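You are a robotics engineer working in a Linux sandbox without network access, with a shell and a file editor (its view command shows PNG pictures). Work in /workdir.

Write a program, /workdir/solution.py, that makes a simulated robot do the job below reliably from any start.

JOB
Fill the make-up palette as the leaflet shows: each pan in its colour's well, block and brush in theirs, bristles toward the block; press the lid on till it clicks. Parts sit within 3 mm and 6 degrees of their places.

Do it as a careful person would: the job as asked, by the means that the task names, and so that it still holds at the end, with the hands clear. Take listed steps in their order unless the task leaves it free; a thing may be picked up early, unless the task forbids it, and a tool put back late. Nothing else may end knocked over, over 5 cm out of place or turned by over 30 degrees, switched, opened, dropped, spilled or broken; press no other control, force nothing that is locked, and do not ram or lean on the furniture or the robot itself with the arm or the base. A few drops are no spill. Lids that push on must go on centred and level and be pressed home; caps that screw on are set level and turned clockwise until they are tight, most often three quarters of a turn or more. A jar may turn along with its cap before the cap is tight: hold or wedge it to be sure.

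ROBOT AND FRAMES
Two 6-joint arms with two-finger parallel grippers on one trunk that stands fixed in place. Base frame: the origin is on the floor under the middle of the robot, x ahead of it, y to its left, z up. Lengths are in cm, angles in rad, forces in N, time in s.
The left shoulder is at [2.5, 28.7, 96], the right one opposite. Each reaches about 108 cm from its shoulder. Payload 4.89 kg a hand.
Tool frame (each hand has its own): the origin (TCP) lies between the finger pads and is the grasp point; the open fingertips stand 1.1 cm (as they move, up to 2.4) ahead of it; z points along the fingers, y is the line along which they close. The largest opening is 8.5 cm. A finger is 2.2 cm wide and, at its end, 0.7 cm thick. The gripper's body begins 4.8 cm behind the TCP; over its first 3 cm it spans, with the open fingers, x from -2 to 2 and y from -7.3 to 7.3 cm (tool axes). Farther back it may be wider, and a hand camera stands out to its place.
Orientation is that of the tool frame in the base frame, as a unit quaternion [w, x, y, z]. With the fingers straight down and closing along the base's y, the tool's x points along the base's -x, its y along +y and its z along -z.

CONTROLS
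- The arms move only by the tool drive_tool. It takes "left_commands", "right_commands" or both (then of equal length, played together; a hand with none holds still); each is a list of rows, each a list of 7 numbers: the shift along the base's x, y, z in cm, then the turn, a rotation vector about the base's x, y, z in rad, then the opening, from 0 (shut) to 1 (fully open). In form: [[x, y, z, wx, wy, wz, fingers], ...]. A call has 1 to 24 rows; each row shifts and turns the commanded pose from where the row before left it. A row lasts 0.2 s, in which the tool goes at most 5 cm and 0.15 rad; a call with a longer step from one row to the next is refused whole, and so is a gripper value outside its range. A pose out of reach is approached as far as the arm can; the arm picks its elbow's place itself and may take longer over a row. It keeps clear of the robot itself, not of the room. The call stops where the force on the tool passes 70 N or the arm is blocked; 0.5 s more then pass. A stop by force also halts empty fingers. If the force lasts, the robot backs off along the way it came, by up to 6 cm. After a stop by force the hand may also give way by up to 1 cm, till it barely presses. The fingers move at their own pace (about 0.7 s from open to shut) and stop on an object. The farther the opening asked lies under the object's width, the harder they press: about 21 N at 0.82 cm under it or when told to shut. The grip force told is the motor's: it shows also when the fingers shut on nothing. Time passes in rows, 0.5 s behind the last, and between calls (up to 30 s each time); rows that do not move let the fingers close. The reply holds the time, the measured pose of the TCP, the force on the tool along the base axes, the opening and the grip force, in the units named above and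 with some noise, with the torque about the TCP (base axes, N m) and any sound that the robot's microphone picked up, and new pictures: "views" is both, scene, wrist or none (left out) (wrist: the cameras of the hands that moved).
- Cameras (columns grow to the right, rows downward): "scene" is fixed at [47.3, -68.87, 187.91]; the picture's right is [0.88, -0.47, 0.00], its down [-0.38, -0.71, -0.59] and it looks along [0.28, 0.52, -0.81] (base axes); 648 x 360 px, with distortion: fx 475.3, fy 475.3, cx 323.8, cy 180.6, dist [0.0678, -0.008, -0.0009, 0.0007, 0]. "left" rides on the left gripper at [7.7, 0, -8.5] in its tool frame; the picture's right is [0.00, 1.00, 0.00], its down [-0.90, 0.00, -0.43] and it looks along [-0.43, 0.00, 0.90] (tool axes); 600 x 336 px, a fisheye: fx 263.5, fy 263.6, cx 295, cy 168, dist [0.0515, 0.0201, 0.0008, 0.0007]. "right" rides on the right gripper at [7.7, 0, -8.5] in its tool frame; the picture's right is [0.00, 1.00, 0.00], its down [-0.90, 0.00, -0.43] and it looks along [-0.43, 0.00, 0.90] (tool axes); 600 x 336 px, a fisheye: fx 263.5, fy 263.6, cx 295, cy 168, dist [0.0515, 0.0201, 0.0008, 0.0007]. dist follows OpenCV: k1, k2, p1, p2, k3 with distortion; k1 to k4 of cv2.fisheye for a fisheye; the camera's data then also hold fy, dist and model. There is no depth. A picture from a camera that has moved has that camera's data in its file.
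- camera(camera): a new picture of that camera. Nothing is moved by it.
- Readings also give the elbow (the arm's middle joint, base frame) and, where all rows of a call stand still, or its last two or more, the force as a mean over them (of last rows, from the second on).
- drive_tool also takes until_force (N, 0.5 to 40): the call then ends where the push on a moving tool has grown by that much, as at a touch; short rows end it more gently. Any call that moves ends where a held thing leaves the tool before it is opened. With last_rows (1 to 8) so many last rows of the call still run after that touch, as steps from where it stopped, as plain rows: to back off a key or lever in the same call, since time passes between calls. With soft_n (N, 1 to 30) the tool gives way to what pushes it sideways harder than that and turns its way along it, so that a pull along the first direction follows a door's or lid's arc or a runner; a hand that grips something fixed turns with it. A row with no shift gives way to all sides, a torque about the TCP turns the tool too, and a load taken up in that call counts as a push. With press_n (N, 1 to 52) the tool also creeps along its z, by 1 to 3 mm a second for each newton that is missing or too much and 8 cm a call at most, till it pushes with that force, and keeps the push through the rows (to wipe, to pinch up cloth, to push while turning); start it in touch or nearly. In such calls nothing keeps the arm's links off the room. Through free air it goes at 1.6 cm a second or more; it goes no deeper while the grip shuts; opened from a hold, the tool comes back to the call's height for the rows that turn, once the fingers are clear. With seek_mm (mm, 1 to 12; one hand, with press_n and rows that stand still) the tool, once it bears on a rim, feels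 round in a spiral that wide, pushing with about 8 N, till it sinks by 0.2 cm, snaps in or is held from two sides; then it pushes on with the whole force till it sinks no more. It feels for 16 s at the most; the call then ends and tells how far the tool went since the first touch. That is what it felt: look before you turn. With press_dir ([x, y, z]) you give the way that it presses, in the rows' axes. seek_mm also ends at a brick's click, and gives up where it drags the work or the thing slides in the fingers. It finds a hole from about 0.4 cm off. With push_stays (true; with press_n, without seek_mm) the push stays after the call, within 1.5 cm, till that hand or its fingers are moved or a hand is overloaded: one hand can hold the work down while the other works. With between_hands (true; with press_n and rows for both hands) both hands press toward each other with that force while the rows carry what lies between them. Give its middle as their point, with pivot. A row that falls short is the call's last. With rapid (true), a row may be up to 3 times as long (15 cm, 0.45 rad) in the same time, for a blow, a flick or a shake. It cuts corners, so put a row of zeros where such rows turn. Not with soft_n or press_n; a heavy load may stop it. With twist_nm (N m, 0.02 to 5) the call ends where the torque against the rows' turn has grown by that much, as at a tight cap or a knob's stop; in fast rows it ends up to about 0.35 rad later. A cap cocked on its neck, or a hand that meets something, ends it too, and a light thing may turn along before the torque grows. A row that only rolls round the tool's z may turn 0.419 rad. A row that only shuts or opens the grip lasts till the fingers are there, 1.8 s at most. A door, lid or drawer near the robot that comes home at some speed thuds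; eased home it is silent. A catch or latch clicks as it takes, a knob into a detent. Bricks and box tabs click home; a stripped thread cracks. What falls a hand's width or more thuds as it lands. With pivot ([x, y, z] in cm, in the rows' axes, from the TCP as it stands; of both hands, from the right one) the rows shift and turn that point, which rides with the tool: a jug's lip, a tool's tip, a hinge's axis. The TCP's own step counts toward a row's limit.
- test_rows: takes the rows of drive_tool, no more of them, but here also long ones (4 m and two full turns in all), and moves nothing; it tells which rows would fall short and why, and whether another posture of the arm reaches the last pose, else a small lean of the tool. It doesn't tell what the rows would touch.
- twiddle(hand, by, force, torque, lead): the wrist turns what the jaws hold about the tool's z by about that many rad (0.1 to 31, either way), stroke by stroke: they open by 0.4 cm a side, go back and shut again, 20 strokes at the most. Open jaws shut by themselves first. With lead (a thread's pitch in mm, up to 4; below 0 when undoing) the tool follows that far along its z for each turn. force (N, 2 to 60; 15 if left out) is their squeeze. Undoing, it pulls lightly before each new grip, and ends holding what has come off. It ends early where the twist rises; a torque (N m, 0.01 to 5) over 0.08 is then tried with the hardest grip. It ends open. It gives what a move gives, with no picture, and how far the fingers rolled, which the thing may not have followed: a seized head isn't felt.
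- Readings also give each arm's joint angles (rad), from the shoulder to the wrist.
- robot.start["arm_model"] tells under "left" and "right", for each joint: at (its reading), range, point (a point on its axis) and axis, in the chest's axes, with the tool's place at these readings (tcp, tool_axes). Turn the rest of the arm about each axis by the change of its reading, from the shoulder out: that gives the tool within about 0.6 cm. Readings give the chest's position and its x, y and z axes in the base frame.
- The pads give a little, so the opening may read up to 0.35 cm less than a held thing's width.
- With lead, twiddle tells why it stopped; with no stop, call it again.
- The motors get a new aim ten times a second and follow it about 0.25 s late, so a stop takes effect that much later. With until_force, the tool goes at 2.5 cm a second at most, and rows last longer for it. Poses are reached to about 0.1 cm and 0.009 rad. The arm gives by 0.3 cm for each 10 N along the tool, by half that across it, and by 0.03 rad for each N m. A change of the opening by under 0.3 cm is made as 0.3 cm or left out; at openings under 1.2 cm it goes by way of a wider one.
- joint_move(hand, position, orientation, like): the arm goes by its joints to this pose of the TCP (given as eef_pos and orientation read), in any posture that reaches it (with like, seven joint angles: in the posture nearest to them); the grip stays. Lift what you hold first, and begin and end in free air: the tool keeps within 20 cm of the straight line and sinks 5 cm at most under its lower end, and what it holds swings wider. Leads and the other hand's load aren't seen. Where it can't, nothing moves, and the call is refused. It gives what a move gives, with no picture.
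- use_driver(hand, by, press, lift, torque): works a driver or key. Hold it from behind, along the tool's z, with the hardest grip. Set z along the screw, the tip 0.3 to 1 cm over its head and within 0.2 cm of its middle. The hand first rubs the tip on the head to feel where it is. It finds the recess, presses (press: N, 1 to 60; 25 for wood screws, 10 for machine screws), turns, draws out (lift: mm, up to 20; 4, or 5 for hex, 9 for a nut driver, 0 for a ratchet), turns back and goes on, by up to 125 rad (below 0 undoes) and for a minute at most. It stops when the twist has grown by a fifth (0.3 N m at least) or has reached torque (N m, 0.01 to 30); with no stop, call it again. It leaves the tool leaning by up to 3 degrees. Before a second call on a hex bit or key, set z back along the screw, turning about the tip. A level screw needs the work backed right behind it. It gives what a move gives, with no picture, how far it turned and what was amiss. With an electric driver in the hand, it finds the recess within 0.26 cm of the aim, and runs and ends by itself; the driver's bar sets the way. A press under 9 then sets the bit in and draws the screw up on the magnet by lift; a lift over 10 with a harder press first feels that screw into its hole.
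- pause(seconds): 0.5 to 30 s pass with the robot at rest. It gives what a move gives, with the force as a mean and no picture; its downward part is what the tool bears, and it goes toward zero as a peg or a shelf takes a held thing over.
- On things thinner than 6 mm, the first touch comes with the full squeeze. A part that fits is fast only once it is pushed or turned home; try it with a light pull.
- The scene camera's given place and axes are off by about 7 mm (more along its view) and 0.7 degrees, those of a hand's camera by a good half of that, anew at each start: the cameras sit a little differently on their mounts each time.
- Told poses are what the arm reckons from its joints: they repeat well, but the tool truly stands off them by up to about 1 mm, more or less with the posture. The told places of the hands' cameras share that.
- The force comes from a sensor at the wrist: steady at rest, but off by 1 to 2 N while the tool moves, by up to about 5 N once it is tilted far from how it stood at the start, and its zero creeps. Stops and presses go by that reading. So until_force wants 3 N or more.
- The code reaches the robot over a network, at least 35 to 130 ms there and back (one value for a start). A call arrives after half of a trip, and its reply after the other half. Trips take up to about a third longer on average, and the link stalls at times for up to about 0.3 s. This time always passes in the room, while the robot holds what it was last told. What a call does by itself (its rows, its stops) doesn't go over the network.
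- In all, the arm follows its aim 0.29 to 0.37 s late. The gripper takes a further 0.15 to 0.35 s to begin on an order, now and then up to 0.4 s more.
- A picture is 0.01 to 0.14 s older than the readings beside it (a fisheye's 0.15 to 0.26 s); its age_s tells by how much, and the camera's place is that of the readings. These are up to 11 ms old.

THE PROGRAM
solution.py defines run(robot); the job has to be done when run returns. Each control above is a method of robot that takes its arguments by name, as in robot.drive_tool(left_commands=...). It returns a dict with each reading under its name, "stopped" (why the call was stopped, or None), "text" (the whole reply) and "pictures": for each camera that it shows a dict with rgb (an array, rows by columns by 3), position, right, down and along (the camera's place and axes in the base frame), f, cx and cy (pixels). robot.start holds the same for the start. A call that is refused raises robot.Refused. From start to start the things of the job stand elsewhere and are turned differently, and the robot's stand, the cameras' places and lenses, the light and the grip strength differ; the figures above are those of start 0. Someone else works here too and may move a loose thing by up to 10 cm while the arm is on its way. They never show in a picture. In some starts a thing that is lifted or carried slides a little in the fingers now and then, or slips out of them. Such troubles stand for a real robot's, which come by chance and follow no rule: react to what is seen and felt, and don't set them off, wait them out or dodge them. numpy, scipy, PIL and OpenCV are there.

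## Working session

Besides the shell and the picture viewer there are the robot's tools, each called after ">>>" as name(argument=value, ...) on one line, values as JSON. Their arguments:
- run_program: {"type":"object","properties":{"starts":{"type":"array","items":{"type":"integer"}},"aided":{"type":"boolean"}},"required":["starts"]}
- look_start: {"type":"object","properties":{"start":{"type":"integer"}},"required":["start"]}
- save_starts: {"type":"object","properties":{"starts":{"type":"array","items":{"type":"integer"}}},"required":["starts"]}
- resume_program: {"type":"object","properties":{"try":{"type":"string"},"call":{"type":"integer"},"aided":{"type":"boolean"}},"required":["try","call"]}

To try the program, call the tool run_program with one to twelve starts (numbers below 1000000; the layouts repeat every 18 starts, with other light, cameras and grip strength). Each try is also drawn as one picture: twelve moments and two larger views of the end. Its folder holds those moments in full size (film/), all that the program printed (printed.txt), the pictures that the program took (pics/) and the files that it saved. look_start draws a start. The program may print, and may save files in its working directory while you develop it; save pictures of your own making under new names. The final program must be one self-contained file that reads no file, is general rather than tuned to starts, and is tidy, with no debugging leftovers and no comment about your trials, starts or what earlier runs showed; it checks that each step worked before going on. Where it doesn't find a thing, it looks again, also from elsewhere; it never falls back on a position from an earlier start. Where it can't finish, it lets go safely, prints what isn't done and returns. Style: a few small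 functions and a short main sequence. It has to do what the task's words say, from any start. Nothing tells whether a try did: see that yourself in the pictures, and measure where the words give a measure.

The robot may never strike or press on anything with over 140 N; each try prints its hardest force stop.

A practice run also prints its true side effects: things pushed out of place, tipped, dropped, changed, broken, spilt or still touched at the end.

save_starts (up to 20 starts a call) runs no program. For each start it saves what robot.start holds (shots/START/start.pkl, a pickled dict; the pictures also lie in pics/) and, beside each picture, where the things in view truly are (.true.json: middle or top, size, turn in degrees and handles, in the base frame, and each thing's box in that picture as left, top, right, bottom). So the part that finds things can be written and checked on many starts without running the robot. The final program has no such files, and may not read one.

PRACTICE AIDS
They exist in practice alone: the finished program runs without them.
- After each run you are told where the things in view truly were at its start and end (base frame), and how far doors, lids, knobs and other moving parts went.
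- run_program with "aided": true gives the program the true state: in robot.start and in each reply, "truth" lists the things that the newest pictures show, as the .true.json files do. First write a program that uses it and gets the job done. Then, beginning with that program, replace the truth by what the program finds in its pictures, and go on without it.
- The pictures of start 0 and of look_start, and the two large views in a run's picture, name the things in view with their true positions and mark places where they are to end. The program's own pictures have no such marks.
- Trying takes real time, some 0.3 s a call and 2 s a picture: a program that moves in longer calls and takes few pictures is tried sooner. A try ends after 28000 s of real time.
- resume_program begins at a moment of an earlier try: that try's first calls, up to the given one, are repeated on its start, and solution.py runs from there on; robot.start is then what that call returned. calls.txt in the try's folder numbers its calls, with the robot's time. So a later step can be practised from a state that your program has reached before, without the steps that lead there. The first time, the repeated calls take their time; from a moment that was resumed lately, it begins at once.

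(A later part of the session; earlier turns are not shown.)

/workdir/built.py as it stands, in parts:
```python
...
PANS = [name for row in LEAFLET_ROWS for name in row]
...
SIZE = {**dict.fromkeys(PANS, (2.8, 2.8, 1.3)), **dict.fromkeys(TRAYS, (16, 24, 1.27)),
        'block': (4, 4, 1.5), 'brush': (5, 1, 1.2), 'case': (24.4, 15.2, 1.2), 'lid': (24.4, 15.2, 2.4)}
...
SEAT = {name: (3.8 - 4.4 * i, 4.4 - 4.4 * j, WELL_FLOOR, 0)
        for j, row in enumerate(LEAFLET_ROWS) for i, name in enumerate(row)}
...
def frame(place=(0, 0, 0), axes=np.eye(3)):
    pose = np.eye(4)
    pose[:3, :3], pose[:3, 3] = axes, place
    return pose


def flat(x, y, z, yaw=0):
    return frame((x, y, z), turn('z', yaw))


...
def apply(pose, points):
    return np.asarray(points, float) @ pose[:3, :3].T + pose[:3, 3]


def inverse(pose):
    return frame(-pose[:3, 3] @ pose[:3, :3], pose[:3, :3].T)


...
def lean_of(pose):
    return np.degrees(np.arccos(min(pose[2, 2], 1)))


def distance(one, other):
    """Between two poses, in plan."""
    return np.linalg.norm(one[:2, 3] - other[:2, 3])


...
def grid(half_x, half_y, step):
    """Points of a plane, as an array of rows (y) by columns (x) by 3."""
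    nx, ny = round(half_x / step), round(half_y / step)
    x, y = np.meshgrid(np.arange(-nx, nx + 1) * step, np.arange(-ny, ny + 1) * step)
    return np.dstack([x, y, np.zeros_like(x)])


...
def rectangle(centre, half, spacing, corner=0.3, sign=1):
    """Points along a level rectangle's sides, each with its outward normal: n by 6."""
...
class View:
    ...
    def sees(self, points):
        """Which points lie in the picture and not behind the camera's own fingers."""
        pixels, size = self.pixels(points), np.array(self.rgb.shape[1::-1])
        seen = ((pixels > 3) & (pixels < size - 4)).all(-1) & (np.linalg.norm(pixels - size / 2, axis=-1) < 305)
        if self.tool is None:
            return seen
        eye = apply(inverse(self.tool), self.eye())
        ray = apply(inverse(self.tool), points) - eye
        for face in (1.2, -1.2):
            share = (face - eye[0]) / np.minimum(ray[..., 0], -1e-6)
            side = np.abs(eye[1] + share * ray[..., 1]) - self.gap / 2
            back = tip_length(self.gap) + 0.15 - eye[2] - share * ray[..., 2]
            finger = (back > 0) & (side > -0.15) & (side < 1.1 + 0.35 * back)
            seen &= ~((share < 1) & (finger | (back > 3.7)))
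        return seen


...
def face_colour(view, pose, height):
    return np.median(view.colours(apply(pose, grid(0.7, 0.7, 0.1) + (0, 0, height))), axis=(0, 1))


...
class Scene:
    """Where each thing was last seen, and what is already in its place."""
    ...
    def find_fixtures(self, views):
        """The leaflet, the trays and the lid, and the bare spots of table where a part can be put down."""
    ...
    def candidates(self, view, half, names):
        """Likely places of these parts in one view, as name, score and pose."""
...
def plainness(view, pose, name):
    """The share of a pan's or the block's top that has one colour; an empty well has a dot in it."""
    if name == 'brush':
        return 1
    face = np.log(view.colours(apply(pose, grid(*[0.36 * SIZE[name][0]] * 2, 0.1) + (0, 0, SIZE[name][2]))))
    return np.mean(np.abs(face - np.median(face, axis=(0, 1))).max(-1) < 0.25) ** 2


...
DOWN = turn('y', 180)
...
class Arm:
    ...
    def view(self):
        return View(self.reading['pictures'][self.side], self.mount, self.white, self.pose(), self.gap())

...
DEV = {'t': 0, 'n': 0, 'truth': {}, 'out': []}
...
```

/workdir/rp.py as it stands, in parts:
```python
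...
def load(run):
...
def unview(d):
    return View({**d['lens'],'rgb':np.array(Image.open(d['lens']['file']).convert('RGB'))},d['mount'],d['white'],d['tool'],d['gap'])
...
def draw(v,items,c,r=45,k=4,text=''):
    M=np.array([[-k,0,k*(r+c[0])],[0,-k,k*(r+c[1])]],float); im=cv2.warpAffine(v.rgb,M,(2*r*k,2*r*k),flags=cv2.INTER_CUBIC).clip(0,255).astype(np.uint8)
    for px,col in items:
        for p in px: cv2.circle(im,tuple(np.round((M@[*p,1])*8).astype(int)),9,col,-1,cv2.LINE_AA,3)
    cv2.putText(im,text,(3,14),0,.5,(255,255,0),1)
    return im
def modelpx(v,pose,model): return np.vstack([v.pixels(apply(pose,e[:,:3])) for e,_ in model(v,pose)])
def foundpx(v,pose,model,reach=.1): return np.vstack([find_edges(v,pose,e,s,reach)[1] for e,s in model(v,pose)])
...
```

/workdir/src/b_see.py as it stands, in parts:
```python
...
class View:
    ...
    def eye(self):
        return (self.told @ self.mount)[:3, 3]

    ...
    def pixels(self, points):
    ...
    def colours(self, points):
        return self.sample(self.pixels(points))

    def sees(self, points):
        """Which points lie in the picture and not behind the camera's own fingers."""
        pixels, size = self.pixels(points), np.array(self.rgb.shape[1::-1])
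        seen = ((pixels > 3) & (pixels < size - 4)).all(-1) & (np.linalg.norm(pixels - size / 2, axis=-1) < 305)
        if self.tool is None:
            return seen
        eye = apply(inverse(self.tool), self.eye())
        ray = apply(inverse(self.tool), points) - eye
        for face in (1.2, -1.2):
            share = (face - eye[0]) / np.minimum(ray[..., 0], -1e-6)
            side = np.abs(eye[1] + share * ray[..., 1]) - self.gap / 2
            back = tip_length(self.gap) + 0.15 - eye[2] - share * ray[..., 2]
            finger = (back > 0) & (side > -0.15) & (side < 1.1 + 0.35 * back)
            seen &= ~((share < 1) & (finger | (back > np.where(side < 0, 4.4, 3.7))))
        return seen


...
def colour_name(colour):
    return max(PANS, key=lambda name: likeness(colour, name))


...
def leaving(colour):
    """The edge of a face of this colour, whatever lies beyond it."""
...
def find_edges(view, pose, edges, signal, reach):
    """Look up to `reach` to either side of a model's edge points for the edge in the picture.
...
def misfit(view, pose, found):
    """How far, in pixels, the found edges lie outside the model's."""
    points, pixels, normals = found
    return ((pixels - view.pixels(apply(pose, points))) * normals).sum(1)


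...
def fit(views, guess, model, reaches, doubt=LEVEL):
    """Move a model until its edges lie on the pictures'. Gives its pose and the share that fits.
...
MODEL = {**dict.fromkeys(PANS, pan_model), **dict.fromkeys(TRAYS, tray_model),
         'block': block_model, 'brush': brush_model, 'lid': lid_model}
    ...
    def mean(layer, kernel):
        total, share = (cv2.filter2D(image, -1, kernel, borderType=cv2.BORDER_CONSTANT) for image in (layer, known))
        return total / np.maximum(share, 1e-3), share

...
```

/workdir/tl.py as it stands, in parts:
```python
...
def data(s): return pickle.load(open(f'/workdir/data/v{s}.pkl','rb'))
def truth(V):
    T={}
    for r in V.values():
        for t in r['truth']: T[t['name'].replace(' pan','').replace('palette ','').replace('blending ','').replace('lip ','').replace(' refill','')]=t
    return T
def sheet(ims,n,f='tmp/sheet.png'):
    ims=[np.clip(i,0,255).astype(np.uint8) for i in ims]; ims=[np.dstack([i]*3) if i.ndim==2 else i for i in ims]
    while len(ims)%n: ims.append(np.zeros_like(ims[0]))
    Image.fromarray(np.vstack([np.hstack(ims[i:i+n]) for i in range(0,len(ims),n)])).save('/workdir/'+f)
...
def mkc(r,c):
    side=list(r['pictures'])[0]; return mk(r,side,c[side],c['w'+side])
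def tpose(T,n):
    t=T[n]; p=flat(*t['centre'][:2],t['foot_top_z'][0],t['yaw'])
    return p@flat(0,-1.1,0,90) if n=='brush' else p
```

```bash
cd /workdir; grep -n "def likeness" -A14 src/b_see.py | head -20; python3 - <<'E'
s=open('src/b_see.py').read()
s=s.replace("seen &= ~((share < 1) & (finger | (back > 3.7)))","seen &= ~((share < 1) & (finger | (back > np.where(side < 0, 4.4, 3.7))))")
open('src/b_see.py','w').write(s)
E
cat > t23.py <<'E'
from rp import *
import warnings; warnings.simplefilter('ignore')
def held_model(name):
    half,top=SIZE[name][0]/2,SIZE[name][2]
    def model(view,pose):
        near=np.sign(apply(inverse(pose),view.eye())[0])
        rim,sig=MODEL[name](view,pose)[0]
        sc=np.median(view.colours(apply(pose,[(near*half,y,.45) for y in np.linspace(-.9,.9,9)])),axis=0)
        flanks=np.array([(near*(half-.1),s*half,z,0,s,0) for s in(-1,1) for z in np.linspace(.25,.9,7)])
        foot=rectangle((0,0,.06),(half-.06,half),.2,.5); foot=foot[foot[:,3]==near]
        if name=='block': return [(rim[rim[:,3]==-near],sig),(np.vstack([foot,flanks]),leaving(sc))]
        return [(rim[rim[:,3]!=0],sig),(flanks,leaving(sc))]
    return model
ims=[]
for run in ('012_start0','012_start1','012_start3','012_start7'):
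    H=pickle.load(open(f'data/h{run}.pkl','rb')); out={}; seen=set(); case=None
    for h in H:
        if h['f']=='follow_case': case=h['after'][0]['poses']['case'],h['n']
        if h['f']!='in_hand' or not case or case[1]!=h['n']: continue
        v=unview(h['args'][0]); name=h['args'][1]
        if name not in PANS+['block'] or name in seen: continue
        seen.add(name)
        DEV['truth']=h['truth']; guess=v.tool@h['args'][2]
        m=held_model(name)
        pose,share=fit([v],guess,m,(.5,.3,.15,.1),np.array([.2,.06,.03,.003,.02,.003]))
        T=h['truth']; ce=case[0][:3,3]-[*T['case']['centre'][:2],T['case']['foot_top_z'][0]]
        e=lambda p:(apply(p,(0,0,SIZE[name][2]/2))-T[name]['centre']-ce)
        ax=guess[:3,:3]
        old=v.tool@h['res']
        r=[np.median(misfit(v,pose,find_edges(v,pose,ee,sg,.15))) for ee,sg in m(v,pose)]
        out[name]=np.r_[(e(old)@ax)[:2],(e(pose)@ax)[:2],(inverse(guess)@pose)[1,3],share,r,lean_of(v.tool@frame(axes=DOWN))]
        if name in('block','white','beige'): ims.append(draw(v,[(modelpx(v,pose,m),(0,255,0)),(foundpx(v,pose,m,.15),(255,0,0))],v.pixels(apply(pose,[0,0,1])),r=75,k=2,text=f"{run[4:]} {h['n']} {name}"))
    print(run,'old xy | new xy | dy | share | resid | tilt')
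    for n,o in out.items():
        if n=='block' or o[5]<.8: print(f'{n:7s}',o.round(2))
    A=np.array([o for n,o in out.items() if n!='block']); print('median ',np.nanmedian(A,0).round(2)); print('std    ',A.std(0).round(2),'dy',A[:,4].round(2))
sheet(ims,4)
C=pickle.load(open('data/cal.pkl','rb'))
for s in (6,11):
    V=data(s)
    for k in ('c0','c1','c2'):
        v=mkc(V[k],C[s]); p=apply(C[s]['case']@flat(*SEAT['yellow']),grid(.4,.4,.1)); print(s,k,v.sees(p).mean().round(2),colour_name(np.median(v.colours(p),axis=(0,1))),end='; ')
E
python3 t23.py
```

```text
59:def likeness(colours, name, richer=0.3):
60-    """From 1 for a named colour in any usual light to 0 for another one. Cameras differ in saturation by `richer`."""
61-    change, tint = np.log(colours / COLOUR[name]), np.log(COLOUR[name]) - np.log(COLOUR[name]).mean()
62-    shade = change.mean(-1)
63-    hue = change - shade[..., None]
64-    excused = (richer * hue @ tint) ** 2 / (richer ** 2 * tint @ tint + 0.09 ** 2)
65-    return np.exp(-0.5 * (((hue ** 2).sum(-1) - excused) / 0.09 ** 2 + (shade / 0.5) ** 2))
66-
67-
68-def colour_name(colour):
69-    return max(PANS, key=lambda name: likeness(colour, name))
70-
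71-
72-def warmth(colours):
73-    """About 0 on white things and 1 on the wooden table."""
012_start0 old xy | new xy | dy | share | resid | tilt
white   [-0.02 -0.05 -0.   -0.13 -0.04  0.69  1.17  1.1  15.17]
block   [-0.2  -0.03 -0.02 -0.04  0.02  0.69 -0.51 -0.5  35.02]
median  [-0.1  -0.05 -0.09 -0.02  0.06  1.   -0.77 -1.02 15.17]
std     [ 0.16  0.04  0.16  0.05  0.03  0.09  0.76  0.84 10.05] dy [ 0.04  0.06  0.06 -0.04  0.08  0.07  0.07  0.08  0.08  0.06  0.04]
012_start1 old xy | new xy | dy | share | resid | tilt
block   [-0.09  0.1   0.09  0.17  0.05  0.79 -1.16 -1.18 24.96]
median  [-0.01  0.05 -0.02  0.01 -0.08  1.   -0.61 -0.82  2.82]
std     [0.03 0.05 0.03 0.04 0.07 0.08 0.31 0.32 7.95] dy [-0.08  0.06 -0.08 -0.08  0.04 -0.11  0.05 -0.12  0.06 -0.08 -0.08  0.05]
012_start3 old xy | new xy | dy | share | resid | tilt
pink    [ 0.03 -0.12  0.05 -0.08  0.07  0.78 -0.33 -1.05  4.95]
block   [ 0.17 -0.06  0.06 -0.14 -0.08  0.83 -0.87 -0.91  9.87]
median  [ 0.   -0.11  0.03 -0.06  0.08  0.97 -0.58 -0.93  0.46]
std     [0.05 0.05 0.07 0.04 0.01 0.07 0.41 0.34 9.89] dy [0.08 0.08 0.09 0.07 0.08 0.05 0.1  0.09 0.08 0.08 0.06 0.05]
012_start7 old xy | new xy | dy | share | resid | tilt
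block   [-0.11 -0.12  0.03 -0.2  -0.07  0.79 -1.07 -1.11  4.93]
median  [ 0.   -0.08  0.   -0.05  0.06  0.94 -0.48 -0.64  2.59]
std     [0.06 0.03 0.07 0.04 0.03 0.06 0.25 0.41 8.34] dy [ 0.05  0.05  0.07 -0.    0.02  0.08  0.06  0.07  0.1   0.07  0.06  0.05]
6 c0 0.93 black; 6 c1 1.0 yellow; 6 c2 1.0 yellow; 11 c0 0.95 black; 11 c1 1.0 yellow; 11 c2 1.0 yellow; 
```

View /workdir/tmp/sheet.png

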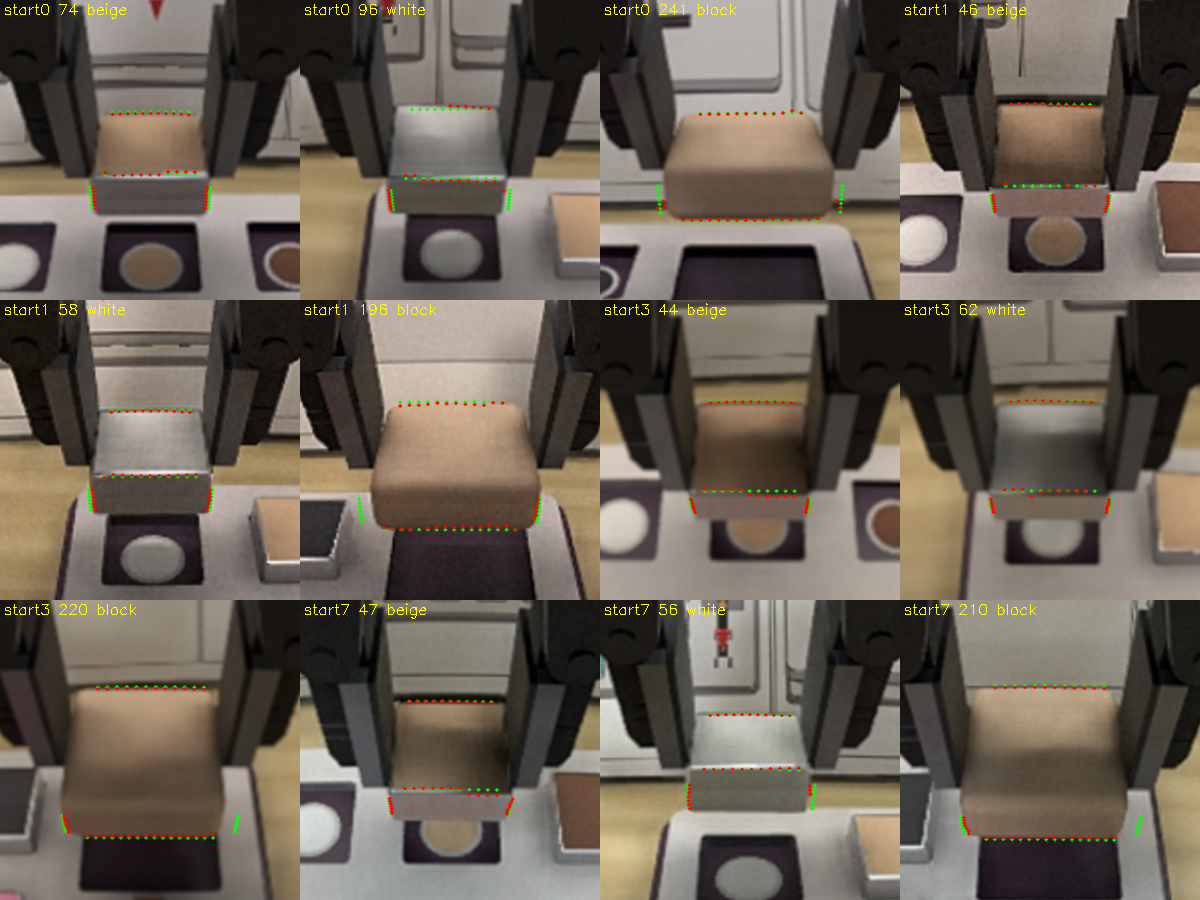

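```bash
cd /workdir; cat > t24.py <<'E'
from rp import *
C=pickle.load(open('data/cal.pkl','rb')); ims=[]
for s,n in ((14,'block'),(14,'white'),(11,'brush')):
    V=data(s); T=truth(V); DEV['truth']=T; p=tpose(T,n); k0=0
    sc=Scene(); sc.poses['case']=C[s]['case']; DEV['quiet']=True; sc.find_fixtures([mkc(V[k],C[s]) for k in ('sL0','sL1','sR0','sR1')])
    for k,r in V.items():
        if k=='start': continue
        v=mkc(r,C[s]); top=apply(p,(0,0,1))
        if v.sees(top[None])[0] and np.linalg.norm(v.eye()-top)<40 and k0<4:
            k0+=1; c=[(round(float(sc_),2),round(distance(q,p),1)) for _,sc_,q in sc.candidates(v,(20,29),[n])]
            q,share=fit([v],p,MODEL[n],(.4,.2,.1)); print(s,n,k,c,round(share,2),face_colour(v,p,SIZE[n][2]).round(2),round(plainness(v,q,n),2))
            ims.append(draw(v,[],v.pixels(top),r=50,k=3,text=f'{s} {n} {k}'))
    while len(ims)%4: ims.append(ims[0]*0)
sheet(ims,4)
E
python3 t24.py
```

```text
14 block sL1 [(0.32, np.float64(15.7)), (0.28, np.float64(11.2))] 0.62 [1.   1.   0.99] 1.0
14 block block [(0.35, np.float64(15.6)), (0.58, np.float64(0.1))] 1.0 [1.   0.95 0.79] 1.0
14 block beige [(0.41, np.float64(18.4)), (0.31, np.float64(5.2))] 0.97 [1.   0.92 0.77] 1.0
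14 block c2 [(0.39, np.float64(31.9)), (0.46, np.float64(0.2))] 1.0 [1.   1.   0.88] 1.0
14 white sR0 [(0.72, np.float64(31.7)), (0.79, np.float64(0.1))] 1.0 [1.02 1.05 1.03] 1.0
14 white sR1 [(0.78, np.float64(31.9)), (0.86, np.float64(0.1))] 1.0 [1.06 1.09 1.08] 1.0
14 white brush [(0.76, np.float64(32.1)), (0.42, np.float64(16.8))] 1.0 [0.86 0.88 0.87] 1.0
14 white white [(0.66, np.float64(26.5)), (0.83, np.float64(0.1))] 1.0 [1.09 1.12 1.11] 1.0
11 brush sR1 [(0.7, np.float64(0.2))] 0.61 [0.32 0.33 0.32] 1
11 brush brush [(0.6, np.float64(0.1))] 0.93 [0.37 0.38 0.33] 1
11 brush c0 [(0.46, np.float64(0.3))] 0.52 [0.27 0.26 0.24] 1
11 brush c2 [(0.06, np.float64(28.2))] 0.52 [0.63 0.6  0.48] 1
```

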